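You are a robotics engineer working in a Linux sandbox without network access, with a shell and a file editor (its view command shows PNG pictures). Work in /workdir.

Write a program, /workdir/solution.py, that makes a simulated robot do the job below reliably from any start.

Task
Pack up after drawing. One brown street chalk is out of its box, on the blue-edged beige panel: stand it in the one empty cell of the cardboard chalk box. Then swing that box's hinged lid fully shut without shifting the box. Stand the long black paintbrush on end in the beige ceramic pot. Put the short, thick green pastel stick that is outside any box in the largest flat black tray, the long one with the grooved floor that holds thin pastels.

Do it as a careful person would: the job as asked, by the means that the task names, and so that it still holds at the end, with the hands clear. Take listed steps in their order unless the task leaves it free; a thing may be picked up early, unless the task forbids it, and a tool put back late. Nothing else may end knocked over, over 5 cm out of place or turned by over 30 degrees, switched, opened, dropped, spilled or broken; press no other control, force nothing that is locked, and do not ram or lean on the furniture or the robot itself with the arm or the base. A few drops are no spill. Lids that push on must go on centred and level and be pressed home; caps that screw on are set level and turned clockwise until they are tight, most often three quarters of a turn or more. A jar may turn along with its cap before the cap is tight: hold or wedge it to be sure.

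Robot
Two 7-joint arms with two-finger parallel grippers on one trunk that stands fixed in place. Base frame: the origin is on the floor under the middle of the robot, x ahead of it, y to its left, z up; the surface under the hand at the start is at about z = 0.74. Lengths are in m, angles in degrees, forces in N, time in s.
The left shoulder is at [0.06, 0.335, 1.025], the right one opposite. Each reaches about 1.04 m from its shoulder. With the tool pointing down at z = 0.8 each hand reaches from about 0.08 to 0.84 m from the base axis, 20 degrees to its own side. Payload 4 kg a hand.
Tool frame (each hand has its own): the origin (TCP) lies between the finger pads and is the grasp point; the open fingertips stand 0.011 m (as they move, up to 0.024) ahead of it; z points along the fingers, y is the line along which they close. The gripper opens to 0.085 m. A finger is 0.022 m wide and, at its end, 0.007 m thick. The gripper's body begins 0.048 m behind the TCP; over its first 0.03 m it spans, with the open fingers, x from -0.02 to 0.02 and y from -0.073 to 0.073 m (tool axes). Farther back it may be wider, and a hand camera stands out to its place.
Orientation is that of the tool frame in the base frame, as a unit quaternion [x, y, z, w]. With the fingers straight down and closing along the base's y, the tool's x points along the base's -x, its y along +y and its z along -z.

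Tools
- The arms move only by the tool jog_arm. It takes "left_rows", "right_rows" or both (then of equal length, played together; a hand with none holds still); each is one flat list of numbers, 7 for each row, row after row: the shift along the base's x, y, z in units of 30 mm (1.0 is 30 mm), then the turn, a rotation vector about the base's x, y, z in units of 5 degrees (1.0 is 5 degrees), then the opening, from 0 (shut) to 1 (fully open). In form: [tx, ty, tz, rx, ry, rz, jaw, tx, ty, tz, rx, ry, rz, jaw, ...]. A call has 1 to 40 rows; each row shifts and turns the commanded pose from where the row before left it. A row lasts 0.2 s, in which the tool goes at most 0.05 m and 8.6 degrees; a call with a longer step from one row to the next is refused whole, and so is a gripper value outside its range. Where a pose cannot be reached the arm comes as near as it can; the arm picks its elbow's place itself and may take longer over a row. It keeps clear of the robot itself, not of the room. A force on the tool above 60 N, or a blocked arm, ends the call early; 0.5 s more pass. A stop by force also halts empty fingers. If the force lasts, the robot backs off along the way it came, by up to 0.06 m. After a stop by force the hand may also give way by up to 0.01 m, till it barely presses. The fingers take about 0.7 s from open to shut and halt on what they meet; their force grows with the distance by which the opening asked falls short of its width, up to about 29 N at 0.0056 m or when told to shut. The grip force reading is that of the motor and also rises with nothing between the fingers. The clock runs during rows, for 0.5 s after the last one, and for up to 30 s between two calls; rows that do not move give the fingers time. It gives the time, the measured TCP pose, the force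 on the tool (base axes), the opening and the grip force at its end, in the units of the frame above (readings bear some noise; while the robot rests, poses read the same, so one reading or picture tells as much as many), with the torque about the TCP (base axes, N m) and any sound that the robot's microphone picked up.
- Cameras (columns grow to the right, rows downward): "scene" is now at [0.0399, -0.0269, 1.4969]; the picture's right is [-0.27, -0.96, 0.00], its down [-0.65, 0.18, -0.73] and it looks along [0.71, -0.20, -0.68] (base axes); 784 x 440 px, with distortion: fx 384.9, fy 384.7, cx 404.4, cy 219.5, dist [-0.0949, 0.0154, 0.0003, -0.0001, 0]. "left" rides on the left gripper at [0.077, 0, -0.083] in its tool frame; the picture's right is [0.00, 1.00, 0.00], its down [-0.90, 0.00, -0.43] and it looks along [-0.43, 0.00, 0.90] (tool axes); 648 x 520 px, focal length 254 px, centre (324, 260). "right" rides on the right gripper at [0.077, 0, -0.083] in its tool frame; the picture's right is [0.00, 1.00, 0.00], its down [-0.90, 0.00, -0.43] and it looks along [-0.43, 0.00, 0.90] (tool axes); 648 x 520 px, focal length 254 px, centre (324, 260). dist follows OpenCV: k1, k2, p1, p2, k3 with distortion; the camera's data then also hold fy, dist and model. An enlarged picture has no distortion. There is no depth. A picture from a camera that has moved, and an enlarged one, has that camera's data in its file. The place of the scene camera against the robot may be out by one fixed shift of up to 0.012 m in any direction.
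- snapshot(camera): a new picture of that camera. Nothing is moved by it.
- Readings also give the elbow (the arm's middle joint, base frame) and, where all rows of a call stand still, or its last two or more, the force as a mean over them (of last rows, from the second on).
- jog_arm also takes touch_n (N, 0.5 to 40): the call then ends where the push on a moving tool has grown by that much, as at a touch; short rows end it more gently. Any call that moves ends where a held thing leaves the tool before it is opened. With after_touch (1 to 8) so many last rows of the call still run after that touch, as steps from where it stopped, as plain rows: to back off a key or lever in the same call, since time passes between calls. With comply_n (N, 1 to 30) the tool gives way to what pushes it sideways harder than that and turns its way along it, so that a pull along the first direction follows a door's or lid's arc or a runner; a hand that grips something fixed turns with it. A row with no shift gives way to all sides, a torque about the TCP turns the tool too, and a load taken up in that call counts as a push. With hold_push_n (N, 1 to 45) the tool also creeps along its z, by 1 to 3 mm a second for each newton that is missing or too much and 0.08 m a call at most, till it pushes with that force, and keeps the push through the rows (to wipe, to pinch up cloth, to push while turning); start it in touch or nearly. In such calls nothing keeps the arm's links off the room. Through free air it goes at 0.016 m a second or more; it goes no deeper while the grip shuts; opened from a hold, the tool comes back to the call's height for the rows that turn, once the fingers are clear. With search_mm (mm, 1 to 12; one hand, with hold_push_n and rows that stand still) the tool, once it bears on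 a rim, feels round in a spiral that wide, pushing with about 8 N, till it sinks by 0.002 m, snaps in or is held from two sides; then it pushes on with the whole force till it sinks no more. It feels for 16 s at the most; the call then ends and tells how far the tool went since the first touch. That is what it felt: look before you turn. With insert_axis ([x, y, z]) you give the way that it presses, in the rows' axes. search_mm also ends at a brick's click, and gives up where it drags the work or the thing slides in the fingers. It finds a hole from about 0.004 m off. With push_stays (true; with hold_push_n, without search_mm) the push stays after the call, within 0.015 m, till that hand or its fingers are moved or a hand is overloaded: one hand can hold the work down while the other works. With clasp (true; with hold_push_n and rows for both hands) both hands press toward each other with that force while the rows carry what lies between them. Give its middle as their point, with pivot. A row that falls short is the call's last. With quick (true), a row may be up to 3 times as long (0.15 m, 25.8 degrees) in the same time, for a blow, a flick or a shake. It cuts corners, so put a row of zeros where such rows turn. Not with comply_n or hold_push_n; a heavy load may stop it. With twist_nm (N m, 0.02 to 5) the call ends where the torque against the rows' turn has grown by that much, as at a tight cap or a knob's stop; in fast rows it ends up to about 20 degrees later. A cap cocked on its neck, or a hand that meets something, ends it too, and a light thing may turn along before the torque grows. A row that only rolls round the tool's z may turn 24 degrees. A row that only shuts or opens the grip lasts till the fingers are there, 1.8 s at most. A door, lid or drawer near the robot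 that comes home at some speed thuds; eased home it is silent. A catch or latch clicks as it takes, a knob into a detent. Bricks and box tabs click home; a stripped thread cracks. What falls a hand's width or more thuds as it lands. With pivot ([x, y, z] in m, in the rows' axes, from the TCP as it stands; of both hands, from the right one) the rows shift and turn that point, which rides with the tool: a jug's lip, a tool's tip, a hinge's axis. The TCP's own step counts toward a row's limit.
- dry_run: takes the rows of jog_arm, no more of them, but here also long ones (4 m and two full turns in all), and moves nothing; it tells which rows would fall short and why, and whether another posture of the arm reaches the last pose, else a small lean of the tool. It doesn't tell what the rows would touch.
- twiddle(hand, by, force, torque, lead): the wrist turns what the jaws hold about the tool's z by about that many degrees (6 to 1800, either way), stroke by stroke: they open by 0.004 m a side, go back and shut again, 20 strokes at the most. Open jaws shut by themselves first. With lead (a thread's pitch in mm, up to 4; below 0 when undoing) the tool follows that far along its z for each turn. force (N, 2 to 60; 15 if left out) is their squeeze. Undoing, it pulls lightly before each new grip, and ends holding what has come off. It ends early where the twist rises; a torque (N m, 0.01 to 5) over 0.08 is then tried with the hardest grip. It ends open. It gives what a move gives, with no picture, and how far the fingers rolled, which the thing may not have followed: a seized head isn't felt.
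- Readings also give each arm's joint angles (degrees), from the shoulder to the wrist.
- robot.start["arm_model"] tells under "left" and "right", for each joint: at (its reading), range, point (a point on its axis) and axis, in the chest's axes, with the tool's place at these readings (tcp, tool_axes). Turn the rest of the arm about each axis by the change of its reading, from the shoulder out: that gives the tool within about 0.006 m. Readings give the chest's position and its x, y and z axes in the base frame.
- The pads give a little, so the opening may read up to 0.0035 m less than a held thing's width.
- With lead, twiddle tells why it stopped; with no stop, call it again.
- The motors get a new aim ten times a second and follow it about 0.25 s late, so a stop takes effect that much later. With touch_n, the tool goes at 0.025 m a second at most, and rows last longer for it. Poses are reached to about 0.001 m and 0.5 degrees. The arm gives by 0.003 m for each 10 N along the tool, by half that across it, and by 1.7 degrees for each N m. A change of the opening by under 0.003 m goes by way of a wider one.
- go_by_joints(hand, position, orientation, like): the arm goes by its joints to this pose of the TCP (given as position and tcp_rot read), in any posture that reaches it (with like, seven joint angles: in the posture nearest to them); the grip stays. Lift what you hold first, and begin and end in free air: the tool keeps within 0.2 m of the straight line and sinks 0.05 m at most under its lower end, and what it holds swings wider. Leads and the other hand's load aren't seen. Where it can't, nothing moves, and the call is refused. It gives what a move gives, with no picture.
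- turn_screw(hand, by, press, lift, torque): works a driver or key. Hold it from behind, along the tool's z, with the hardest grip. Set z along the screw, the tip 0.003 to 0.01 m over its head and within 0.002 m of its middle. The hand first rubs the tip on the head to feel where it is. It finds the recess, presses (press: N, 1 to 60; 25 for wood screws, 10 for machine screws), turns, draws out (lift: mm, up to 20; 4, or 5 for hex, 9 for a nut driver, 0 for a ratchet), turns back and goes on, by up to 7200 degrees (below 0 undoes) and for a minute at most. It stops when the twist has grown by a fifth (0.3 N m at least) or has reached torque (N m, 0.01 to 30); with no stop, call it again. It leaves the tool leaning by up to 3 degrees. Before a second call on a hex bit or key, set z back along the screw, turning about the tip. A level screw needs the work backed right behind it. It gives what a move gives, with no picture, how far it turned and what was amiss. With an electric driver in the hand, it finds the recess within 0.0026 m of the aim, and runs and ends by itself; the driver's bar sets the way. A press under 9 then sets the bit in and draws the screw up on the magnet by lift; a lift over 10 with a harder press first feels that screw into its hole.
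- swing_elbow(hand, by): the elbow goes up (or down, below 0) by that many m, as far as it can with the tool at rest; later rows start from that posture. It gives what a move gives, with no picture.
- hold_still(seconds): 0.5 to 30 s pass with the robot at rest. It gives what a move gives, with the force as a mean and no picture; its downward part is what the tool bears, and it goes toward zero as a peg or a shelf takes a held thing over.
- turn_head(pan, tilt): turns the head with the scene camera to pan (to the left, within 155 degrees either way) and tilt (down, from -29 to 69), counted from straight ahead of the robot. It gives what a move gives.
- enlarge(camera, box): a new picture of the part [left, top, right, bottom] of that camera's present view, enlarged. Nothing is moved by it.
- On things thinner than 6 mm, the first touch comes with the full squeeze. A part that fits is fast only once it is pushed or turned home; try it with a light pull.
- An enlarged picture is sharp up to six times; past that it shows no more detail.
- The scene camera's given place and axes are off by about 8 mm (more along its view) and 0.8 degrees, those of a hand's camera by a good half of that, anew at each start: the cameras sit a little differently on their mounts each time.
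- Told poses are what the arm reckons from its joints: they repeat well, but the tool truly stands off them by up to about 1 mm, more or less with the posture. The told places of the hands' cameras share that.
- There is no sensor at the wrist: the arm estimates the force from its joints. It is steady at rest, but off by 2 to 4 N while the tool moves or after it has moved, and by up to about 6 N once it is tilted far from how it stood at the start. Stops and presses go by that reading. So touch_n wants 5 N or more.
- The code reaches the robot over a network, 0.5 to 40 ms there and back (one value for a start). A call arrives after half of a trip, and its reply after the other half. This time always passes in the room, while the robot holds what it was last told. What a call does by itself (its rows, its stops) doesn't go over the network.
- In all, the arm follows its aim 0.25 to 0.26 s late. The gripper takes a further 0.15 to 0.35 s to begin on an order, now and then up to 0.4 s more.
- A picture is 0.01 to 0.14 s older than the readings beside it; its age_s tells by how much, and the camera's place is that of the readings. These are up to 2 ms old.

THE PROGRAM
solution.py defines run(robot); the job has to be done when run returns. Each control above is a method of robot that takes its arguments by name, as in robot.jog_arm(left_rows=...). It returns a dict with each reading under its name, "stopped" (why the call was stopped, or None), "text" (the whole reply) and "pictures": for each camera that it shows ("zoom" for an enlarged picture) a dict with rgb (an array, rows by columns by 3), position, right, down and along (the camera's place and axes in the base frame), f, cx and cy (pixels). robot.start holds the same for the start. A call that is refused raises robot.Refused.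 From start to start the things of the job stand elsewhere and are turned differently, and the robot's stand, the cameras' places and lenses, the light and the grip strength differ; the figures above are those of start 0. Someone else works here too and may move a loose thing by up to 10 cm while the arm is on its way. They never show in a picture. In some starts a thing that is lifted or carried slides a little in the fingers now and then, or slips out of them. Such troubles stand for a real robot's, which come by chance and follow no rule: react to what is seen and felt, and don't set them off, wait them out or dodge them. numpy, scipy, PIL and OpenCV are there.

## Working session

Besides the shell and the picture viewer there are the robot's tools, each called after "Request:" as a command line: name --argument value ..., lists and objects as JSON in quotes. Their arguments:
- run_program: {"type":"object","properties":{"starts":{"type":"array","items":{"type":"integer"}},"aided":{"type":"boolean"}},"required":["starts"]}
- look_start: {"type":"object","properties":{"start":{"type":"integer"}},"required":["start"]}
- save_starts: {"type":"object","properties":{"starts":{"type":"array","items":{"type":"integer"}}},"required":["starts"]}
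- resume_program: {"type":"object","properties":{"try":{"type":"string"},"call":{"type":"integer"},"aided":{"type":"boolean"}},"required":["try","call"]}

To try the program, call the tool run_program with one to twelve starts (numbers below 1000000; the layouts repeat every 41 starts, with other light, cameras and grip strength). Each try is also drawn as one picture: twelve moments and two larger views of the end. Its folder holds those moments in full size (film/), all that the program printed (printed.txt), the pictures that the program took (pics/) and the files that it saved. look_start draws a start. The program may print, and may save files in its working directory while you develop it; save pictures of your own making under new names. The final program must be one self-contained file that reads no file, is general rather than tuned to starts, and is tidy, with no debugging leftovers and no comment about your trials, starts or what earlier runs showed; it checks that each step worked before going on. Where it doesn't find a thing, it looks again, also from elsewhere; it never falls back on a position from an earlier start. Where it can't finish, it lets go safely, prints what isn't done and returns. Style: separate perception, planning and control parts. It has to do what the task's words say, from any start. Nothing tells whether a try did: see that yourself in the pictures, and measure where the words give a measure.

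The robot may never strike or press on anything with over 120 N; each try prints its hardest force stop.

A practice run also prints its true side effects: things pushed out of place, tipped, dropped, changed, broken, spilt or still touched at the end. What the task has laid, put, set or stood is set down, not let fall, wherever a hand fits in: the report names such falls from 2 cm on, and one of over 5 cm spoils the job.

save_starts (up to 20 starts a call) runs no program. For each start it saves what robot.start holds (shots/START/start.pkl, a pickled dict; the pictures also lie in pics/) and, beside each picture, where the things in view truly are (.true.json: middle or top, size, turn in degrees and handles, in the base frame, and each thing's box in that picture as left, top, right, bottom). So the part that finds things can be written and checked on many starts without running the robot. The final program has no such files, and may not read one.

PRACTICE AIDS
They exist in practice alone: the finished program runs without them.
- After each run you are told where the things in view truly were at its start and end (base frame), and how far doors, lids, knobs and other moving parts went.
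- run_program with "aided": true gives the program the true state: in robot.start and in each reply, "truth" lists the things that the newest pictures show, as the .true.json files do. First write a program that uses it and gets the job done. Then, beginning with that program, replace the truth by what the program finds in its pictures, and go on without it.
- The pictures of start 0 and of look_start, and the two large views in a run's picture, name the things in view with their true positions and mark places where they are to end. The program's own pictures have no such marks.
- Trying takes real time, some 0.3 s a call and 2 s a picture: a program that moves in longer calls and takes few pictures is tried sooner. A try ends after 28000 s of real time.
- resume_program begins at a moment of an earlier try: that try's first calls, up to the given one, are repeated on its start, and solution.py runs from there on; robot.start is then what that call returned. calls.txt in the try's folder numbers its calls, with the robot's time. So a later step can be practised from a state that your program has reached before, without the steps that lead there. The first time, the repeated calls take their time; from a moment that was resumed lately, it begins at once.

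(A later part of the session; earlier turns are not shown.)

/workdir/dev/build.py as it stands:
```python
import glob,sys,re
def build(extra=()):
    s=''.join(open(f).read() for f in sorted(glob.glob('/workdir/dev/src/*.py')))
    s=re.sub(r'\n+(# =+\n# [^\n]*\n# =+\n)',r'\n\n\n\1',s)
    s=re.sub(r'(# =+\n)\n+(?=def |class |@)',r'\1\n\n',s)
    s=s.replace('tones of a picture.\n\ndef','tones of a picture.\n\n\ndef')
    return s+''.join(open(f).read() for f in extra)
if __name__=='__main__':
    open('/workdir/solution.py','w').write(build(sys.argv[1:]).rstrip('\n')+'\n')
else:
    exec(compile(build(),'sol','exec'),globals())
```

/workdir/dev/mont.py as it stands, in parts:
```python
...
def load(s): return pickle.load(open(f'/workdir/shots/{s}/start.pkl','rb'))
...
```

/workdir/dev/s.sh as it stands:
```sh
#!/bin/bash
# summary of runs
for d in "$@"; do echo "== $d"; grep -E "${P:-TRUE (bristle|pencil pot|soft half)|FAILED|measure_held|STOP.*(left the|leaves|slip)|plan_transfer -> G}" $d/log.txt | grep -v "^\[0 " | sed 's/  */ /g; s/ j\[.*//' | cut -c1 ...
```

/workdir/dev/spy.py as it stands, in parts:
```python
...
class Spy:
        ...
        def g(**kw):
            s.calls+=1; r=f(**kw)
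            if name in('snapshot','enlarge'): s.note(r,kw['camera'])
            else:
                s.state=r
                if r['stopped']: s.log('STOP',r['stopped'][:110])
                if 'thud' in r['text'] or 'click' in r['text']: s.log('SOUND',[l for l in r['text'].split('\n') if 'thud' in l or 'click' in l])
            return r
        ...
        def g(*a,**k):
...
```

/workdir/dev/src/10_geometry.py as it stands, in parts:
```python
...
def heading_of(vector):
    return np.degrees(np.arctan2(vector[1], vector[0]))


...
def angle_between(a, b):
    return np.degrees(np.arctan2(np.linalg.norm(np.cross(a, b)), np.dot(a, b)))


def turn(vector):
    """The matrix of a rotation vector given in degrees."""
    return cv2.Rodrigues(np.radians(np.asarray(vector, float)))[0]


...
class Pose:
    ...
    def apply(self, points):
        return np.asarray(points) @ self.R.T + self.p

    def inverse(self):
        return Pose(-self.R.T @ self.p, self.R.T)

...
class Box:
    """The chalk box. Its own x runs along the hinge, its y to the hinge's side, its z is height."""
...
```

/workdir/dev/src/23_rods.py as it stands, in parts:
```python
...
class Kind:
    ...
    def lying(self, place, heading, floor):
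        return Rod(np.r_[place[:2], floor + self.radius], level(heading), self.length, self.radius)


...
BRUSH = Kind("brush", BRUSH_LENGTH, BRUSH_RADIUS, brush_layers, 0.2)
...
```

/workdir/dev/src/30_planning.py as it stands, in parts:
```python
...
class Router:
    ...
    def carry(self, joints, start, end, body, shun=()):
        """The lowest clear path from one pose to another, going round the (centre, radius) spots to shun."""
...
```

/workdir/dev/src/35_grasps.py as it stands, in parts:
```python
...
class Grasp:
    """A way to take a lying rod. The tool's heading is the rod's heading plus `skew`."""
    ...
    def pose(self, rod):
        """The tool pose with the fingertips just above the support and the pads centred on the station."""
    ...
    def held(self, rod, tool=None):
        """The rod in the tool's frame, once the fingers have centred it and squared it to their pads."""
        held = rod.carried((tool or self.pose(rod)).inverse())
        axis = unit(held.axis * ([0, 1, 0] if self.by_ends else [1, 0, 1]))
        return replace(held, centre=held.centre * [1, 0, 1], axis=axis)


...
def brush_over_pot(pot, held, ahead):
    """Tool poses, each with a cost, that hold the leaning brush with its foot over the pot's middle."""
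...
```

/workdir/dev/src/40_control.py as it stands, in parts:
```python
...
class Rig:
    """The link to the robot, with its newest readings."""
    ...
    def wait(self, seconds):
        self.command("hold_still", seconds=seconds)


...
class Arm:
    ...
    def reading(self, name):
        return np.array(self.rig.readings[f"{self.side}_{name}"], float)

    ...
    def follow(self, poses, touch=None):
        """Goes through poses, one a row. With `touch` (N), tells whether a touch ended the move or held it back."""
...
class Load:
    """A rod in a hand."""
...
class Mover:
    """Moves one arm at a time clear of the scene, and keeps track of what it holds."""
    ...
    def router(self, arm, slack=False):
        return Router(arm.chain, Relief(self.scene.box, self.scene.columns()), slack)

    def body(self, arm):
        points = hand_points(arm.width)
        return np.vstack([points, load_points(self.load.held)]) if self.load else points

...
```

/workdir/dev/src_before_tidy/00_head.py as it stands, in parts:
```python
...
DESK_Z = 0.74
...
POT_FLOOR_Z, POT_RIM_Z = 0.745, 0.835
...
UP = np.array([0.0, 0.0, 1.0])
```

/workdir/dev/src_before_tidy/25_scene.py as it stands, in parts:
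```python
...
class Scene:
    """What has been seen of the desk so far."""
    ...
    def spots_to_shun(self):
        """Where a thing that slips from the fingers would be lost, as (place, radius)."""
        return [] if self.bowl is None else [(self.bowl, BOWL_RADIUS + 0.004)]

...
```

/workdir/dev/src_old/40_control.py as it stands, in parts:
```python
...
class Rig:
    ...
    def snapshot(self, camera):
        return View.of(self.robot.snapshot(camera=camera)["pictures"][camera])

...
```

Request:
run_program --starts '[24,25,26,27,28,29,0,4,5,6]' --aided true

```text
start 24: the program ran to its end; ended at 540 s after 304 calls; force stops 0; side effects: none; picture: runs/027_start24/film.png
truly, at the start (base frame, m): street chalk middle [0.969, 0.212, 0.761], turned -135.0 degrees; empty cell of the chalk box top [0.641, 0.178, 0.743], turned -135.0 degrees; chalk box lid middle [0.7, 0.078, 0.875], turned to 101.0 degrees (shut 0.0, open 112.0); bristle brush middle [0.543, -0.097, 0.746], turned 136.0 degrees; pencil pot middle [0.964, -0.131, 0.788], turned -40.0 degrees; soft half stick middle [0.508, 0.117, 0.747], turned 28.0 degrees; electric pencil sharpener middle [0.601, -0.297, 0.801], turned -135.0 degrees; shavings tray middle [0.592, -0.288, 0.765], turned -135.0 degrees; soft half stick middle [0.686, -0.233, 0.747], turned -135.0 degrees; sanding paddle middle [0.659, -0.037, 0.743], turned -132.0 degrees; street chalk middle [0.639, 0.056, 0.778], turned -149.0 degrees; street chalk middle [0.619, 0.076, 0.778], turned -149.0 degrees; street chalk middle [0.599, 0.096, 0.778], turned -149.0 degrees
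truly, at the end (base frame, m): chalk box lid middle [0.649, 0.129, 0.816], turned to -0.0 degrees (shut 0.0, open 112.0); bristle brush middle [1.091, -0.053, 0.763], turned 13.0 degrees; pencil pot middle [0.964, -0.131, 0.788], turned -40.0 degrees; soft half stick middle [0.822, -0.429, 0.759], turned 30.0 degrees; slotted pastel tray top [0.938, -0.541, 0.752], turned -135.0 degrees
truly, parts that move: chalk box lid turns from 0 (shut) to 112 (open) degrees: 101 at the start, -0 to 101 on the way, -0 at the end; fixative spray trigger turns from 0 (shut) to 20 (open) degrees: -0 at the start, -0 to -0 on the way, -0 at the end
stand the brush in the pot: stopped in row 4 (right hand): the held thing left the tool; the commanded pose is now the measured one
stand the brush in the pot: neither hand can take the brush where it lies
stand the brush in the pot: neither hand can take the brush where it lies
stand the brush in the pot: neither hand can take the brush where it lies
stand the brush in the pot: neither hand can take the brush where it lies
Not done: stand the brush in the pot
robot time 539.1 calls 304 pictures 127

start 25: the program ran to its end; ended at 347 s after 168 calls; force stops 0; side effects: none; picture: runs/027_start25/film.png
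truly, at the start (base frame, m): street chalk middle [0.969, 0.212, 0.761], turned -135.0 degrees; empty cell of the chalk box top [0.641, 0.178, 0.743], turned -135.0 degrees; chalk box lid middle [0.7, 0.078, 0.875], turned to 101.0 degrees (shut 0.0, open 112.0); bristle brush middle [0.679, -0.099, 0.746], turned -132.0 degrees; pencil pot middle [0.949, -0.184, 0.788], turned 41.0 degrees; soft half stick middle [0.59, -0.005, 0.747], turned -99.0 degrees; electric pencil sharpener middle [0.601, -0.297, 0.801], turned -135.0 degrees; street chalk middle [0.579, 0.116, 0.778], turned -149.0 degrees; street chalk middle [0.6, 0.137, 0.778], turned -149.0 degrees; street chalk middle [0.599, 0.096, 0.778], turned -149.0 degrees; street chalk middle [0.621, 0.157, 0.778], turned -149.0 degrees; shavings tray middle [0.592, -0.288, 0.765], turned -135.0 degrees; street chalk middle [0.62, 0.117, 0.778], turned -149.0 degrees; street chalk middle [0.641, 0.137, 0.778], turned -149.0 degrees; street chalk middle [0.619, 0.076, 0.778], turned -149.0 degrees; street chalk middle [0.64, 0.097, 0.779], turned -149.0 degrees
truly, at the end (base frame, m): street chalk middle [0.64, 0.178, 0.778], turned -84.0 degrees; chalk box lid middle [0.649, 0.129, 0.816], turned to -0.0 degrees (shut 0.0, open 112.0); bristle brush middle [0.977, -0.179, 0.839], turned 4.0 degrees; pencil pot middle [0.949, -0.184, 0.788], turned 41.0 degrees; soft half stick middle [0.822, -0.427, 0.759], turned 179.0 degrees; slotted pastel tray top [0.938, -0.541, 0.752], turned -135.0 degrees
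truly, parts that move: chalk box lid turns from 0 (shut) to 112 (open) degrees: 101 at the start, -0 to 101.1 on the way, -0 at the end; fixative spray trigger turns from 0 (shut) to 20 (open) degrees: -0 at the start, -0 to -0 on the way, -0 at the end
robot time 346.0 calls 168 pictures 58

start 26: the program ran to its end; ended at 318 s after 156 calls; force stops 0; side effects: none; picture: runs/027_start26/film.png
truly, at the start (base frame, m): street chalk middle [0.969, 0.142, 0.761], turned -135.0 degrees; empty cell of the chalk box top [0.641, 0.107, 0.743], turned -135.0 degrees; chalk box lid middle [0.7, 0.008, 0.875], turned to 101.0 degrees (shut 0.0, open 112.0); bristle brush middle [0.679, -0.17, 0.746], turned -132.0 degrees; pencil pot middle [0.972, -0.368, 0.788], turned 18.0 degrees; soft half stick middle [0.436, -0.13, 0.747], turned 80.0 degrees; slotted pastel tray top [0.938, -0.611, 0.752], turned -135.0 degrees; street chalk middle [0.579, 0.045, 0.778], turned -149.0 degrees; street chalk middle [0.6, 0.066, 0.778], turned -149.0 degrees; street chalk middle [0.621, 0.087, 0.778], turned -149.0 degrees; electric pencil sharpener middle [0.601, -0.368, 0.801], turned -135.0 degrees; street chalk middle [0.599, 0.025, 0.778], turned -149.0 degrees; street chalk middle [0.62, 0.046, 0.778], turned -149.0 degrees; street chalk middle [0.641, 0.067, 0.778], turned -149.0 degrees; street chalk middle [0.662, 0.128, 0.778], turned -149.0 degrees; street chalk middle [0.619, 0.005, 0.778], turned -149.0 degrees
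truly, at the end (base frame, m): street chalk middle [0.641, 0.107, 0.778], turned -69.0 degrees; empty cell of the chalk box top [0.641, 0.107, 0.743], turned -135.0 degrees; chalk box lid middle [0.649, 0.058, 0.816], turned to -0.0 degrees (shut 0.0, open 112.0); bristle brush middle [1.001, -0.369, 0.853], turned -4.0 degrees; pencil pot middle [0.972, -0.368, 0.788], turned 18.0 degrees; soft half stick middle [0.822, -0.499, 0.759], turned 16.0 degrees; slotted pastel tray top [0.938, -0.611, 0.752], turned -135.0 degrees
truly, parts that move: chalk box lid turns from 0 (shut) to 112 (open) degrees: 101 at the start, -0 to 101.1 on the way, -0 at the end; fixative spray trigger turns from 0 (shut) to 20 (open) degrees: -0 at the start, -0 to -0 on the way, -0 at the end
robot time 316.6 calls 156 pictures 55

start 27: the program ran to its end; ended at 434 s after 214 calls; force stops 0; side effects: none; picture: runs/027_start27/film.png
truly, at the start (base frame, m): street chalk middle [0.969, 0.212, 0.761], turned -135.0 degrees; empty cell of the chalk box top [0.641, 0.178, 0.743], turned -135.0 degrees; chalk box lid middle [0.7, 0.078, 0.875], turned to 101.0 degrees (shut 0.0, open 112.0); bristle brush middle [0.679, -0.099, 0.746], turned -132.0 degrees; pencil pot middle [0.973, -0.175, 0.788], turned -62.0 degrees; soft half stick middle [0.559, 0.033, 0.747], turned -3.0 degrees; slotted pastel tray top [0.938, -0.541, 0.752], turned -135.0 degrees; street chalk middle [0.579, 0.116, 0.778], turned -149.0 degrees; electric pencil sharpener middle [0.601, -0.297, 0.801], turned -135.0 degrees; street chalk middle [0.6, 0.137, 0.778], turned -149.0 degrees; street chalk middle [0.621, 0.157, 0.778], turned -149.0 degrees; street chalk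 middle [0.599, 0.096, 0.778], turned -149.0 degrees; street chalk middle [0.62, 0.117, 0.778], turned -149.0 degrees; street chalk middle [0.641, 0.137, 0.778], turned -149.0 degrees; street chalk middle [0.619, 0.076, 0.778], turned -149.0 degrees; street chalk middle [0.662, 0.199, 0.778], turned -149.0 degrees
truly, at the end (base frame, m): street chalk middle [0.64, 0.178, 0.778], turned -85.0 degrees; chalk box lid middle [0.649, 0.129, 0.816], turned to -0.0 degrees (shut 0.0, open 112.0); bristle brush middle [1.003, -0.169, 0.853], turned -2.0 degrees; pencil pot middle [0.973, -0.175, 0.788], turned -62.0 degrees; soft half stick middle [0.824, -0.429, 0.759], turned 1.0 degrees; slotted pastel tray top [0.938, -0.541, 0.752], turned -135.0 degrees
truly, parts that move: chalk box lid turns from 0 (shut) to 112 (open) degrees: 101 at the start, -0 to 101.1 on the way, -0 at the end; fixative spray trigger turns from 0 (shut) to 20 (open) degrees: -0 at the start, -0 to -0 on the way, -0 at the end
stand the brush in the pot: the brush is no longer where it was seen
robot time 433.0 calls 214 pictures 73

start 28: the program ran to its end; ended at 441 s after 230 calls; force stops 0; side effects: none; picture: runs/027_start28/film.png
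truly, at the start (base frame, m): street chalk middle [1.004, 0.177, 0.761], turned -135.0 degrees; empty cell of the chalk box top [0.677, 0.143, 0.743], turned -135.0 degrees; chalk box lid middle [0.735, 0.043, 0.875], turned to 101.0 degrees (shut 0.0, open 112.0); bristle brush middle [0.689, -0.153, 0.746], turned -136.0 degrees; pencil pot middle [0.952, -0.266, 0.788], turned -105.0 degrees; soft half stick middle [0.612, -0.138, 0.747], turned 134.0 degrees; slotted pastel tray top [0.974, -0.576, 0.752], turned -135.0 degrees; electric pencil sharpener middle [0.636, -0.332, 0.801], turned -135.0 degrees; shavings tray middle [0.627, -0.323, 0.765], turned -135.0 degrees; street chalk middle [0.614, 0.08, 0.778], turned -149.0 degrees; street chalk middle [0.635, 0.101, 0.778], turned -149.0 degrees; soft half stick middle [0.721, -0.269, 0.747], turned -135.0 degrees; street chalk middle [0.656, 0.122, 0.778], turned -149.0 degrees; street chalk middle [0.634, 0.06, 0.778], turned -149.0 degrees; street chalk middle [0.655, 0.081, 0.778], turned -149.0 degrees
truly, at the end (base frame, m): street chalk middle [0.678, 0.144, 0.778], turned -88.0 degrees; empty cell of the chalk box top [0.677, 0.143, 0.743], turned -135.0 degrees; chalk box lid middle [0.685, 0.094, 0.816], turned to -0.0 degrees (shut 0.0, open 112.0); bristle brush middle [0.981, -0.264, 0.853], turned 6.0 degrees; pencil pot middle [0.952, -0.266, 0.788], turned -105.0 degrees; soft half stick middle [0.856, -0.463, 0.759], turned 165.0 degrees; slotted pastel tray top [0.974, -0.576, 0.752], turned -135.0 degrees
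truly, parts that move: chalk box lid turns from 0 (shut) to 112 (open) degrees: 101 at the start, -0 to 101.1 on the way, -0 at the end; fixative spray trigger turns from 0 (shut) to 20 (open) degrees: -0 at the start, -0 to -0 on the way, -0 at the end
stand the brush in the pot: neither hand can take the brush where it lies
stand the brush in the pot: neither hand can take the brush where it lies
stand the brush in the pot: neither hand can take the brush where it lies
robot time 439.6 calls 230 pictures 90

start 29: the program ran to its end; ended at 339 s after 166 calls; force stops 0; side effects: none; picture: runs/027_start29/film.png
truly, at the start (base frame, m): street chalk middle [0.969, 0.212, 0.761], turned -135.0 degrees; empty cell of the chalk box top [0.641, 0.178, 0.743], turned -135.0 degrees; chalk box lid middle [0.7, 0.078, 0.875], turned to 101.0 degrees (shut 0.0, open 112.0); bristle brush middle [0.679, -0.099, 0.746], turned -132.0 degrees; pencil pot middle [0.962, -0.237, 0.788], turned 138.0 degrees; soft half stick middle [0.527, 0.076, 0.747], turned 96.0 degrees; slotted pastel tray top [0.938, -0.541, 0.752], turned -135.0 degrees; street chalk middle [0.579, 0.116, 0.778], turned -149.0 degrees; street chalk middle [0.6, 0.137, 0.778], turned -149.0 degrees; street chalk middle [0.599, 0.096, 0.778], turned -149.0 degrees; street chalk middle [0.621, 0.157, 0.778], turned -149.0 degrees; street chalk middle [0.62, 0.117, 0.778], turned -149.0 degrees; electric pencil sharpener middle [0.601, -0.297, 0.801], turned -135.0 degrees; street chalk middle [0.641, 0.137, 0.778], turned -149.0 degrees; street chalk middle [0.619, 0.076, 0.778], turned -149.0 degrees; street chalk middle [0.64, 0.097, 0.779], turned -149.0 degrees
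truly, at the end (base frame, m): street chalk middle [0.641, 0.178, 0.778], turned -86.0 degrees; chalk box lid middle [0.649, 0.129, 0.816], turned to -0.0 degrees (shut 0.0, open 112.0); bristle brush middle [0.991, -0.234, 0.853], turned 8.0 degrees; pencil pot middle [0.962, -0.237, 0.788], turned 138.0 degrees; soft half stick middle [0.822, -0.425, 0.759], turned 84.0 degrees; slotted pastel tray top [0.938, -0.541, 0.752], turned -135.0 degrees
truly, parts that move: chalk box lid turns from 0 (shut) to 112 (open) degrees: 101 at the start, -0 to 101.1 on the way, -0 at the end; fixative spray trigger turns from 0 (shut) to 20 (open) degrees: -0 at the start, -0 to -0 on the way, -0 at the end
robot time 337.6 calls 166 pictures 56

start 0: the program ran to its end; ended at 395 s after 194 calls; force stops 0; side effects: none; picture: runs/027_start0/film.png
truly, at the start (base frame, m): street chalk middle [0.969, 0.212, 0.761], turned -135.0 degrees; empty cell of the chalk box top [0.641, 0.178, 0.743], turned -135.0 degrees; chalk box lid middle [0.7, 0.078, 0.875], turned to 101.0 degrees (shut 0.0, open 112.0); bristle brush middle [0.677, -0.121, 0.746], turned -127.0 degrees; pencil pot middle [0.945, -0.206, 0.788], turned 56.0 degrees; soft half stick middle [0.479, -0.095, 0.747], turned -171.0 degrees; slotted pastel tray top [0.938, -0.541, 0.752], turned -135.0 degrees; electric pencil sharpener middle [0.601, -0.297, 0.801], turned -135.0 degrees; shavings tray middle [0.592, -0.288, 0.765], turned -135.0 degrees; street chalk middle [0.579, 0.116, 0.778], turned -149.0 degrees; street chalk middle [0.6, 0.136, 0.778], turned -149.0 degrees; street chalk middle [0.599, 0.096, 0.778], turned -149.0 degrees; street chalk middle [0.621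, 0.157, 0.778], turned -149.0 degrees; street chalk middle [0.62, 0.116, 0.778], turned -149.0 degrees; street chalk middle [0.641, 0.137, 0.778], turned -149.0 degrees
truly, at the end (base frame, m): street chalk middle [0.64, 0.178, 0.778], turned -86.0 degrees; chalk box lid middle [0.649, 0.129, 0.816], turned to -0.0 degrees (shut 0.0, open 112.0); bristle brush middle [0.975, -0.204, 0.853], turned 11.0 degrees; pencil pot middle [0.945, -0.206, 0.788], turned 56.0 degrees; soft half stick middle [0.82, -0.427, 0.759], turned 180.0 degrees; slotted pastel tray top [0.938, -0.541, 0.752], turned -136.0 degrees
truly, parts that move: chalk box lid turns from 0 (shut) to 112 (open) degrees: 101 at the start, -0 to 101.1 on the way, -0 at the end; fixative spray trigger turns from 0 (shut) to 20 (open) degrees: -0 at the start, -0 to -0 on the way, -0 at the end
stand the brush in the pot: stopped in row 12 (right hand): the held thing left the tool; the commanded pose is now the measured one
robot time 394.1 calls 194 pictures 69

start 4: the program ran to its end; ended at 319 s after 165 calls; force stops 0; side effects: none; picture: runs/027_start4/film.png
truly, at the start (base frame, m): street chalk middle [0.969, 0.212, 0.761], turned -135.0 degrees; empty cell of the chalk box top [0.641, 0.178, 0.743], turned -135.0 degrees; chalk box lid middle [0.7, 0.078, 0.875], turned to 101.0 degrees (shut 0.0, open 112.0); bristle brush middle [0.518, -0.082, 0.746], turned 44.0 degrees; pencil pot middle [0.916, -0.235, 0.788], turned 133.0 degrees; soft half stick middle [0.505, 0.024, 0.747], turned -168.0 degrees; slotted pastel tray top [0.938, -0.541, 0.752], turned -135.0 degrees; street chalk middle [0.579, 0.116, 0.778], turned -149.0 degrees; street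 chalk middle [0.6, 0.137, 0.778], turned -149.0 degrees; street chalk middle [0.599, 0.096, 0.778], turned -149.0 degrees; street chalk middle [0.621, 0.157, 0.778], turned -149.0 degrees; street chalk middle [0.62, 0.117, 0.778], turned -149.0 degrees; street chalk middle [0.619, 0.076, 0.778], turned -149.0 degrees; street chalk middle [0.641, 0.137, 0.778], turned -149.0 degrees; street chalk middle [0.64, 0.097, 0.779], turned -149.0 degrees; electric pencil sharpener middle [0.601, -0.297, 0.801], turned -135.0 degrees
truly, at the end (base frame, m): street chalk middle [0.64, 0.179, 0.778], turned -93.0 degrees; chalk box lid middle [0.648, 0.13, 0.816], turned to -0.0 degrees (shut 0.0, open 112.0); bristle brush middle [0.944, -0.233, 0.839], turned 5.0 degrees; pencil pot middle [0.917, -0.235, 0.788], turned 133.0 degrees; soft half stick middle [0.822, -0.427, 0.759], turned -165.0 degrees; slotted pastel tray top [0.938, -0.541, 0.752], turned -135.0 degrees
truly, parts that move: chalk box lid turns from 0 (shut) to 112 (open) degrees: 101 at the start, -0 to 101.2 on the way, -0 at the end; fixative spray trigger turns from 0 (shut) to 20 (open) degrees: -0 at the start, -0 to -0 on the way, -0 at the end
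robot time 318.4 calls 165 pictures 55

start 5: the program ran to its end; ended at 437 s after 211 calls; force stops 0; side effects: none; picture: runs/027_start5/film.png
truly, at the start (base frame, m): street chalk middle [0.969, 0.212, 0.761], turned -135.0 degrees; empty cell of the chalk box top [0.641, 0.178, 0.743], turned -135.0 degrees; chalk box lid middle [0.7, 0.078, 0.875], turned to 101.0 degrees (shut 0.0, open 112.0); bristle brush middle [0.679, -0.099, 0.746], turned -132.0 degrees; pencil pot middle [1.012, -0.259, 0.788], turned 170.0 degrees; soft half stick middle [0.552, -0.018, 0.747], turned -102.0 degrees; slotted pastel tray top [0.938, -0.541, 0.752], turned -135.0 degrees; street chalk middle [0.579, 0.116, 0.778], turned -149.0 degrees; street chalk middle [0.6, 0.137, 0.778], turned -149.0 degrees; street chalk middle [0.599, 0.096, 0.778], turned -149.0 degrees; street chalk middle [0.621, 0.157, 0.778], turned -149.0 degrees; electric pencil sharpener middle [0.601, -0.297, 0.801], turned -135.0 degrees; street chalk middle [0.62, 0.117, 0.778], turned -149.0 degrees; street chalk middle [0.619, 0.076, 0.778], turned -149.0 degrees; street chalk middle [0.641, 0.137, 0.778], turned -149.0 degrees; street chalk middle [0.64, 0.097, 0.779], turned -149.0 degrees
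truly, at the end (base frame, m): street chalk middle [0.641, 0.179, 0.778], turned -82.0 degrees; chalk box lid middle [0.649, 0.129, 0.816], turned to -0.0 degrees (shut 0.0, open 112.0); bristle brush middle [1.041, -0.257, 0.853], turned 6.0 degrees; pencil pot middle [1.012, -0.259, 0.788], turned 170.0 degrees; soft half stick middle [0.826, -0.429, 0.759], turned -149.0 degrees; slotted pastel tray top [0.938, -0.541, 0.752], turned -135.0 degrees
truly, parts that move: chalk box lid turns from 0 (shut) to 112 (open) degrees: 101 at the start, -0 to 101.1 on the way, -0 at the end; fixative spray trigger turns from 0 (shut) to 20 (open) degrees: -0 at the start, -0 to -0 on the way, -0 at the end
stand the brush in the pot: the brush is no longer where it was seen
robot time 435.6 calls 211 pictures 71

start 6: the program ran to its end; ended at 356 s after 165 calls; force stops 0; side effects: none; picture: runs/027_start6/film.png
truly, at the start (base frame, m): street chalk middle [0.969, 0.212, 0.761], turned -135.0 degrees; empty cell of the chalk box top [0.641, 0.178, 0.743], turned -135.0 degrees; chalk box lid middle [0.7, 0.078, 0.875], turned to 101.0 degrees (shut 0.0, open 112.0); bristle brush middle [0.679, -0.099, 0.746], turned -132.0 degrees; pencil pot middle [1.009, -0.241, 0.788], turned 158.0 degrees; soft half stick middle [0.549, -0.146, 0.747], turned -150.0 degrees; slotted pastel tray top [0.938, -0.541, 0.752], turned -135.0 degrees; electric pencil sharpener middle [0.601, -0.297, 0.801], turned -135.0 degrees; street chalk middle [0.579, 0.116, 0.778], turned -149.0 degrees; street chalk middle [0.6, 0.137, 0.778], turned -149.0 degrees; street chalk middle [0.599, 0.096, 0.778], turned -149.0 degrees; street chalk middle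 [0.621, 0.157, 0.778], turned -149.0 degrees; street chalk middle [0.62, 0.117, 0.778], turned -149.0 degrees; shavings tray middle [0.592, -0.288, 0.765], turned -135.0 degrees; street chalk middle [0.641, 0.137, 0.778], turned -149.0 degrees; street chalk middle [0.619, 0.076, 0.778], turned -149.0 degrees
truly, at the end (base frame, m): street chalk middle [0.641, 0.177, 0.778], turned -87.0 degrees; chalk box lid middle [0.649, 0.129, 0.816], turned to -0.0 degrees (shut 0.0, open 112.0); bristle brush middle [1.039, -0.237, 0.853], turned 6.0 degrees; pencil pot middle [1.009, -0.241, 0.788], turned 158.0 degrees; soft half stick middle [0.823, -0.424, 0.759], turned -151.0 degrees; slotted pastel tray top [0.938, -0.541, 0.752], turned -135.0 degrees
truly, parts that move: chalk box lid turns from 0 (shut) to 112 (open) degrees: 101 at the start, -0 to 101 on the way, -0 at the end; fixative spray trigger turns from 0 (shut) to 20 (open) degrees: -0 at the start, -0 to -0 on the way, -0 at the end
robot time 355.0 calls 165 pictures 56
```

```bash
cd /workdir/runs; P="TRUE (bristle|pencil pot)|FAILED|measure_held|SOUND|STOP.*left the|plan_transfer|seek_rod|pick_up" ../dev/s.sh 027_start{24,0,28} | awk '/^==/{print;next}{split($1,a,"[");if(a[2]>190)print}' | cut -c1-135 | grep -v "plan_transfer -> None"; sed -n 112,122p 027_start24/calls.txt
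```

```text
== 027_start24
[199 c96 p32] seek_rod -> Rod([ 0.5455 -0.0991 0.746 ] h135.6 t0.0) cpu5
[222 c106 p35] plan_transfer -> Grasp(180,70,False,0.025)
[245 c120 p38] pick_up -> None 
[256 c124 p38] TRUE bristle brush [0.982, -0.127, 0.961] 22.0 81 tool[-19.3 0.8 34.4] dip27.9 w0.01
[256 c124 p39] measure_held_brush -> Held([-0.0189 0.0005 0.0311] pitch21.4 yaw-1.4) 
[259 c127 p40] STOP stopped in row 4 (right hand): the held thing left the tool; the commanded pose is now the measured one
[259 c127 p40] lower FAILED stopped in row 4 (right hand): the held thing left the tool; the commanded pose is now the measured one
[259 c127 p40] stand_brush FAILED stopped in row 4 (right hand): the held thing left the tool; the commanded pose is now the measured o
[266 c131 p40] TRUE bristle brush [1.091, -0.053, 0.763] 13.0 101 
[266 c139 p49] seek_rod -> None cpu8
[295 c152 p54] seek_rod -> None cpu9
[306 c158 p56] seek_rod -> Rod([ 1.1043 -0.0619 0.746 ] h8.8 t0.0) cpu5
[319 c165 p58] stand_brush FAILED neither hand can take the brush where it lies
[329 c176 p67] seek_rod -> None cpu8
[355 c188 p72] seek_rod -> None cpu9
[367 c194 p74] seek_rod -> Rod([ 1.1045 -0.0628 0.746 ] h8.8 t0.0) cpu5
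[378 c200 p76] stand_brush FAILED neither hand can take the brush where it lies
[386 c211 p85] seek_rod -> None cpu8
[412 c223 p90] seek_rod -> None cpu9
[424 c229 p92] seek_rod -> Rod([ 1.1057 -0.0628 0.746 ] h8.1 t0.0) cpu5
[435 c235 p94] stand_brush FAILED neither hand can take the brush where it lies
[442 c246 p103] seek_rod -> None cpu8
[469 c258 p108] seek_rod -> None cpu8
[478 c264 p110] seek_rod -> Rod([ 1.1023 -0.0639 0.746 ] h8.8 t0.0) cpu3
[488 c270 p112] stand_brush FAILED neither hand can take the brush where it lies
[495 c276 p116] seek_rod -> Rod([0.5056 0.1156 0.747 ] h28.0 t0.0) 
[495 c282 p122] plan_transfer -> Grasp(0,70,True,0.000)
[520 c295 p125] pick_up -> None 
== 027_start0
[198 c91 p32] seek_rod -> Rod([ 0.6761 -0.1204 0.746 ] h-125.0 t0.0) cpu6
[221 c101 p35] plan_transfer -> Grasp(0,70,False,0.075)
[252 c115 p38] pick_up -> None 
[255 c116 p38] STOP stopped in row 12 (right hand): the held thing left the tool; the commanded pose is now the measured one
[255 c116 p38] set_down FAILED stopped in row 12 (right hand): the held thing left the tool; the commanded pose is now the measured one
[255 c116 p38] stand_brush FAILED stopped in row 12 (right hand): the held thing left the tool; the commanded pose is now the measured 
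[262 c120 p38] TRUE bristle brush [0.539, -0.06, 0.754] -148.0 13 
[262 c126 p45] seek_rod -> Rod([ 0.5487 -0.0565 0.746 ] h-145.6 t0.0) cpu6
[279 c132 p47] plan_transfer -> Grasp(180,70,False,0.017)
[309 c146 p50] pick_up -> None 
[321 c150 p50] TRUE bristle brush [0.958, -0.205, 0.971] -179.0 92 tool[-6.9 0.2 21.2] dip27.8 w0.0119
[321 c150 p51] measure_held_brush -> Held([-0.0095 -0. 0.0296] pitch29.9 yaw0.1) 
[324 c154 p52] TRUE bristle brush [0.956, -0.206, 0.971] 9.0 83 tool[-7.2 0.6 21. ] dip38.0 w0.0119
[324 c154 p53] measure_held_brush -> Held([-0.0095 -0. 0.0296] pitch29.9 yaw0.2) 
[348 c163 p54] TRUE bristle brush [0.975, -0.204, 0.853] 11.0 78 
[348 c166 p58] seek_rod -> Rod([ 0.4816 -0.0918 0.747 ] h10.0 t0.0) 
[348 c172 p64] plan_transfer -> Grasp(0,70,True,0.000)
[376 c185 p67] pick_up -> None 
== 027_start28
[209 c99 p35] seek_rod -> Rod([ 0.6893 -0.1527 0.746 ] h-134.4 t0.0) cpu6
[231 c109 p38] stand_brush FAILED neither hand can take the brush where it lies
[241 c118 p45] seek_rod -> Rod([ 0.6893 -0.1507 0.746 ] h-134.4 t0.0) cpu6
[256 c123 p47] stand_brush FAILED neither hand can take the brush where it lies
[265 c132 p54] seek_rod -> Rod([ 0.6907 -0.1505 0.746 ] h-134.4 t0.0) cpu6
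[280 c137 p56] stand_brush FAILED neither hand can take the brush where it lies
[290 c146 p63] seek_rod -> Rod([ 0.6893 -0.1507 0.746 ] h-134.4 t0.0) cpu6
[304 c151 p65] plan_transfer -> Grasp(180,70,True,0.000)
[327 c165 p68] pick_up -> None 
[337 c172 p68] TRUE bristle brush [0.55, -0.088, 0.746] -93.0 0 tool[-16.7 0.1 59.8] dip69.8 w0.023
[337 c172 p69] plan_transfer -> Grasp(180,70,False,0.025)
[369 c186 p72] pick_up -> None 
[378 c189 p72] TRUE bristle brush [0.969, -0.265, 0.965] 6.0 82 tool[-17.5 0. 29.9] dip28.0 w0.0122
[378 c189 p73] measure_held_brush -> Held([-0.0186 0.0002 0.0312] pitch22.0 yaw-0.5) 
[398 c198 p74] TRUE bristle brush [0.981, -0.264, 0.853] 6.0 79 
[398 c201 p78] seek_rod -> Rod([ 0.6131 -0.1358 0.747 ] h134.0 t0.0) 
[398 c208 p85] plan_transfer -> Grasp(180,70,True,0.000)
[422 c221 p88] pick_up -> None 
112 233.8 s snapshot
113 236.0 s jog_arm
114 237.0 s hold_still
115 237.0 s snapshot
116 240.1 s jog_arm
117 241.1 s hold_still
118 241.1 s snapshot
119 244.0 s jog_arm
120 245.1 s jog_arm
121 254.1 s jog_arm
122 255.1 s jog_arm
```

View /workdir/runs/027_start24/film.png

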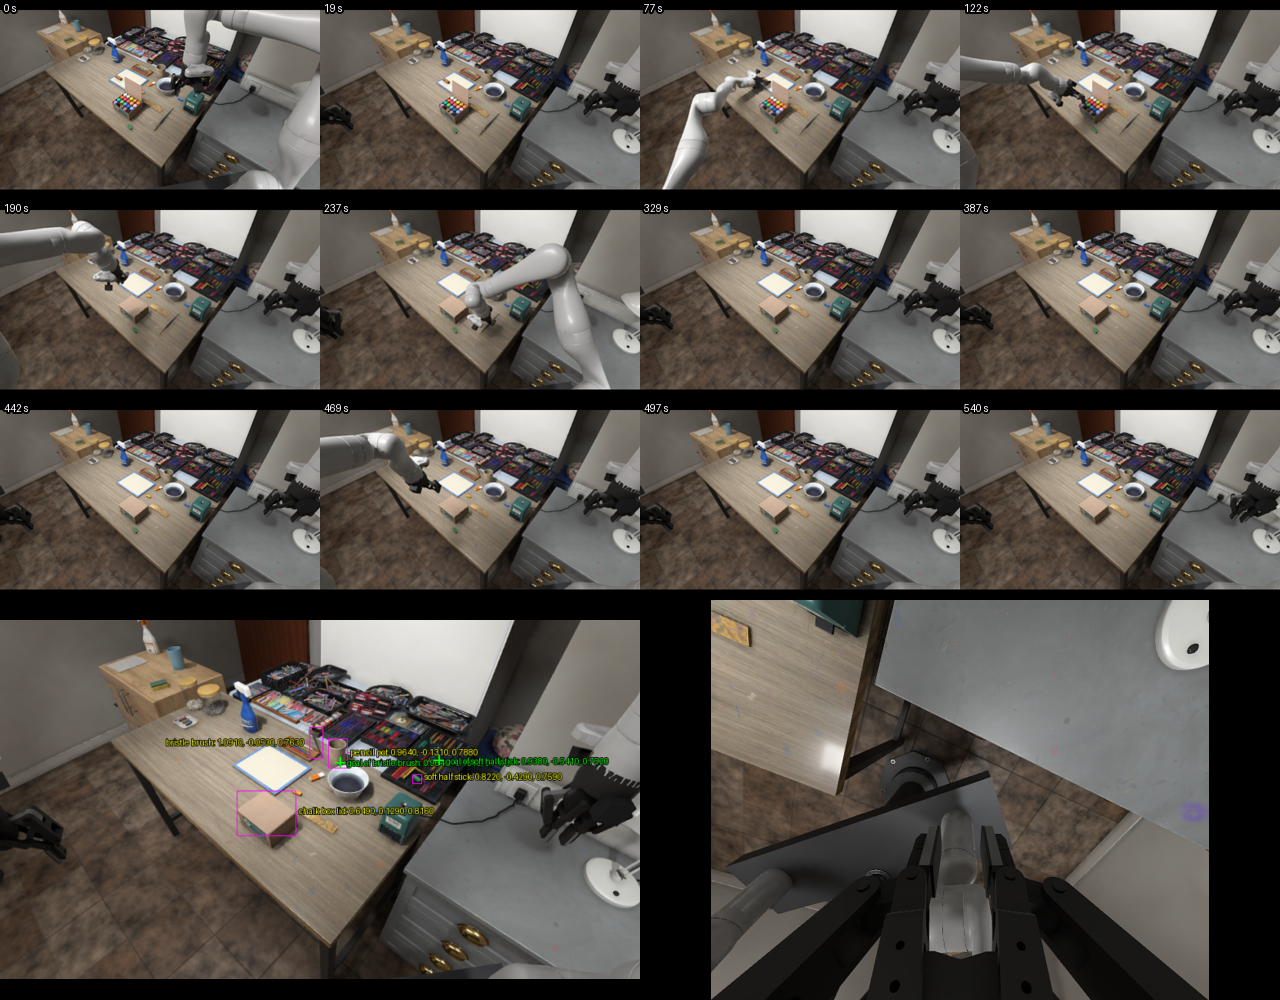

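```bash
cd /workdir/dev; grep -hE "TRUE bristle.*tool" ../runs/02[1-7]*/log.txt ../runs/018*/log.txt | grep -E " 0\.9[0-9]+\] " | sed 's/.*\] \(-\?[0-9.]*\) \([0-9]*\) tool/\2 tool/' | tr '\n' ';' | cut -c1-2500; echo; grep -E "measure_pot|pot_near|plan_transfer" ../runs/027_start24/log.txt | head -5; cat > exp4.py <<'E'

def run(robot):
    rig=Rig(robot); arm=rig.arms[1]; arm.jaw=0.0
    np.set_printoptions(suppress=True, precision=4, linewidth=220)
    def show(tag):
        r=robot.snapshot(camera='right'); T={t['name']:t for t in r['truth']}; b=T.get('bristle brush')
        print(tag,rig.readings['t'],arm.pose.p,'dip',round(angle_between(arm.pose.R[:,2],UP)-90),arm.width,arm.reading('grip_force'),b and ((arm.pose.inverse().apply(b['centre'])*1000).round(1),b['tilt']))
    sc=Scene(box=Box(Pose(np.array([0.6505,0.1275,0]),turn(UP*-135)),0,(1,0)),pot=np.array([0.965,-0.131,POT_RIM_Z]),bowl=np.array([0.799,-0.156,0.8]),sharpener=np.array([0.601,-0.297,0.86]))
    m=Mover(rig,sc); rod=BRUSH.lying(np.array([.543,-.097]),136,DESK_Z); g=Grasp(180,70,False,0.025)
    m.load=Load(arm,g.held(rod),arm.pose); show('start')
    hover=next(brush_over_pot(sc.pot,m.load.held,heading_of(sc.pot-arm.chain.shoulder)+15))[0]
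    poses=m.router(arm,True).carry(arm.joints,arm.pose,hover,m.body(arm),sc.spots_to_shun())[0]
    try:
        for i in range(0,len(poses),5): arm.follow(poses[i:i+5]); show(i)
        for i in range(4): rig.wait(2); show('wait')
    except Failed as e: print(e)
E
python3 build.py exp4.py
```

```text
82 tool[-17.8   0.5  25.2] dip22.1 w0.0124;80 tool[-17.2   0.7  24.9] dip24.4 w0.0124;80 tool[-17.6   0.4  25.8] dip24.4 w0.0124;80 tool[-16.7   0.4  25.4] dip24.4 w0.0124;82 tool[-18.8   0.2  29.9] dip28.0 w0.0124;82 tool[-15.2  -0.4  25.7] dip22.0 w0.0124;82 tool[-15.1  -1.4  26.3] dip21.9 w0.0125;82 tool[-15.2   1.1  25.6] dip22.0 w0.0125;82 tool[-15.1  -0.4  25.2] dip22.2 w0.0125;82 tool[-20.    0.2  29.8] dip28.2 w0.0124;82 tool[-20.6  -0.2  27.8] dip21.9 w0.0123;82 tool[-14.4  -0.3  25.7] dip21.9 w0.0125;82 tool[-18.1  -0.3  29.7] dip27.9 w0.0125;88 tool[-24.    1.1  29. ] dip22.1 w0.0125;82 tool[-22.5  -0.6  27. ] dip22.1 w0.0123;82 tool[-22.6   0.4  26.9] dip22.1 w0.0123;82 tool[-17.   -0.1  29.9] dip28.1 w0.012;82 tool[-14.   -1.2  25.4] dip22.1 w0.0123;82 tool[-21.    0.5  29.9] dip27.9 w0.0124;92 tool[-6.9  0.2 21.2] dip27.8 w0.0119;83 tool[-7.2  0.6 21. ] dip38.0 w0.0119;81 tool[-19.3   0.8  34.4] dip27.9 w0.01;82 tool[-14.3  -0.1  25.8] dip22.2 w0.0124;87 tool[-14.4  -1.2  29.2] dip28.2 w0.0122;82 tool[-17.5   0.   29.9] dip28.0 w0.0122;82 tool[-22.8   0.4  28.4] dip21.8 w0.012;82 tool[-15.4  -0.7  26. ] dip21.9 w0.0124;82 tool[-19.2  -0.3  29.7] dip27.9 w0.0124;82 tool[-14.3  -1.5  25.5] dip21.7 w0.0122;78 tool[-26.4  -0.7  26.4] w0.0124;79 tool[-25.1   1.3  24.8] w0.0125;78 tool[-27.9   0.2  25.9] w0.0123;78 tool[-25.1   0.5  25.1] w0.0124;92 tool[-22.7   1.6  24.6] w0.0125;78 tool[-24.3  -0.2  24.8] w0.0125;

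[41 c19 p12]   plan_transfer -> None 
[41 c19 p12]   plan_transfer -> Grasp(270,28,True,0.000) j[ -2.  59.  12.  39. -71.  52.  78.] goal[0.8488 0.3312 0.759 ] 
[60 c24 p13]   plan_transfer -> None 
[60 c24 p13]   plan_transfer -> Grasp(274,28,True,0.000) j[ -1.  60.  13.  38. -71.  52.  76.] goal[0.8488 0.3312 0.759 ] 
[88 c44 p17]   plan_transfer -> Grasp(0,35.0,True,-0.027) j[ 20.  46.   4.  61.  55.  54. -86.] goal[0.6328 0.1857 0.9264] 
```

Request:
resume_program --try "027_start24" --call 120 --aided true

```text
start 24: the program ran to its end; ended at 267 s after 25 calls; force stops 0; side effects: brush is still touched; picture: runs/028_start24/film.png
truly, at the start (base frame, m): street chalk middle [0.969, 0.212, 0.761], turned -135.0 degrees; empty cell of the chalk box top [0.641, 0.178, 0.743], turned -135.0 degrees; chalk box lid middle [0.7, 0.078, 0.875], turned to 101.0 degrees (shut 0.0, open 112.0); bristle brush middle [0.543, -0.097, 0.746], turned 136.0 degrees; pencil pot middle [0.964, -0.131, 0.788], turned -40.0 degrees; soft half stick middle [0.508, 0.117, 0.747], turned 28.0 degrees; electric pencil sharpener middle [0.601, -0.297, 0.801], turned -135.0 degrees; shavings tray middle [0.592, -0.288, 0.765], turned -135.0 degrees; soft half stick middle [0.686, -0.233, 0.747], turned -135.0 degrees; sanding paddle middle [0.659, -0.037, 0.743], turned -132.0 degrees; street chalk middle [0.639, 0.056, 0.778], turned -149.0 degrees; street chalk middle [0.619, 0.076, 0.778], turned -149.0 degrees; street chalk middle [0.599, 0.096, 0.778], turned -149.0 degrees
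truly, at the end (base frame, m): street chalk middle [0.641, 0.178, 0.778], turned -74.0 degrees; empty cell of the chalk box top [0.642, 0.178, 0.743], turned -135.0 degrees; chalk box lid middle [0.649, 0.129, 0.816], turned to -0.0 degrees (shut 0.0, open 112.0); bristle brush middle [0.98, -0.123, 0.962], turned 35.0 degrees; pencil pot middle [0.964, -0.131, 0.788], turned -40.0 degrees; soft half stick middle [0.508, 0.117, 0.747], turned 28.0 degrees; slotted pastel tray top [0.938, -0.541, 0.752], turned -135.0 degrees; eraser middle [0.873, -0.046, 0.746], turned -65.0 degrees; square pastel middle [1.093, -0.195, 0.757], turned -44.0 degrees; square pastel middle [1.107, -0.181, 0.757], turned -45.0 degrees; water bowl middle [0.799, -0.155, 0.771], turned -135.0 degrees; square pastel middle [1.12, -0.166, 0.757], turned -44.0 degrees; square pastel middle [1.134, -0.152, 0.757], turned -43.0 degrees; square pastel middle [1.148, -0.138, 0.757], turned -43.0 degrees; large blending stump middle [1.081, 0.001, 0.75], turned -135.0 degrees; square pastel middle [1.125, -0.226, 0.757], turned -43.0 degrees
truly, parts that move: chalk box lid turns from 0 (shut) to 112 (open) degrees: 101 at the start, -0 to 101 on the way, -0 at the end; fixative spray trigger turns from 0 (shut) to 20 (open) degrees: -0 at the start, -0 to -0 on the way, -0 at the end
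start 245.1 [ 0.5221 -0.0784  0.8032] dip 70 0.0123 25.8 (array([-19.3,   0.5,  30.7]), 2)
0 246.8 [ 0.5221 -0.0789  0.9397] dip 70 0.0123 25.3 (array([-19.2,   0.7,  30.1]), 2)
5 248.3 [ 0.5606 -0.0727  0.9938] dip 68 0.0112 25.5 (array([-18.9,   0.5,  32.2]), 2)
10 250.1 [ 0.6233 -0.0636  0.9947] dip 60 0.0112 26.4 (array([-18.5,   0.3,  32.5]), 23)
15 251.6 [ 0.6866 -0.0553  0.9949] dip 51 0.0112 26.0 (array([-19.3,   0.4,  32.7]), 44)
20 253.2 [ 0.751  -0.0456  0.9947] dip 40 0.0112 26.0 (array([-19.1,  -0.1,  32.8]), 64)
25 254.8 [ 0.8127 -0.0369  0.995 ] dip 27 0.0112 25.8 (array([-19. ,   0.6,  32.8]), 82)
30 256.4 [ 0.9389 -0.1167  0.9945] dip 28 0.0112 26.2 (array([-19.6,   0.3,  32.3]), 81)
35 257.4 [ 0.9625 -0.1325  0.9947] dip 28 0.0112 25.9 (array([-18.9,   0.6,  32. ]), 82)
wait 259.9 [ 0.9623 -0.1321  0.9942] dip 28 0.0112 25.4 (array([-19.1,  -0. ,  32.7]), 81)
wait 262.4 [ 0.9623 -0.1321  0.9942] dip 28 0.0112 26.2 (array([-19.1,  -0. ,  32.7]), 81)
wait 264.9 [ 0.9623 -0.1321  0.9942] dip 28 0.0112 25.8 (array([-19.1,  -0. ,  32.7]), 81)
wait 267.5 [ 0.9623 -0.1321  0.9943] dip 28 0.0112 25.5 (array([-19.2,  -0. ,  32.7]), 81)
```

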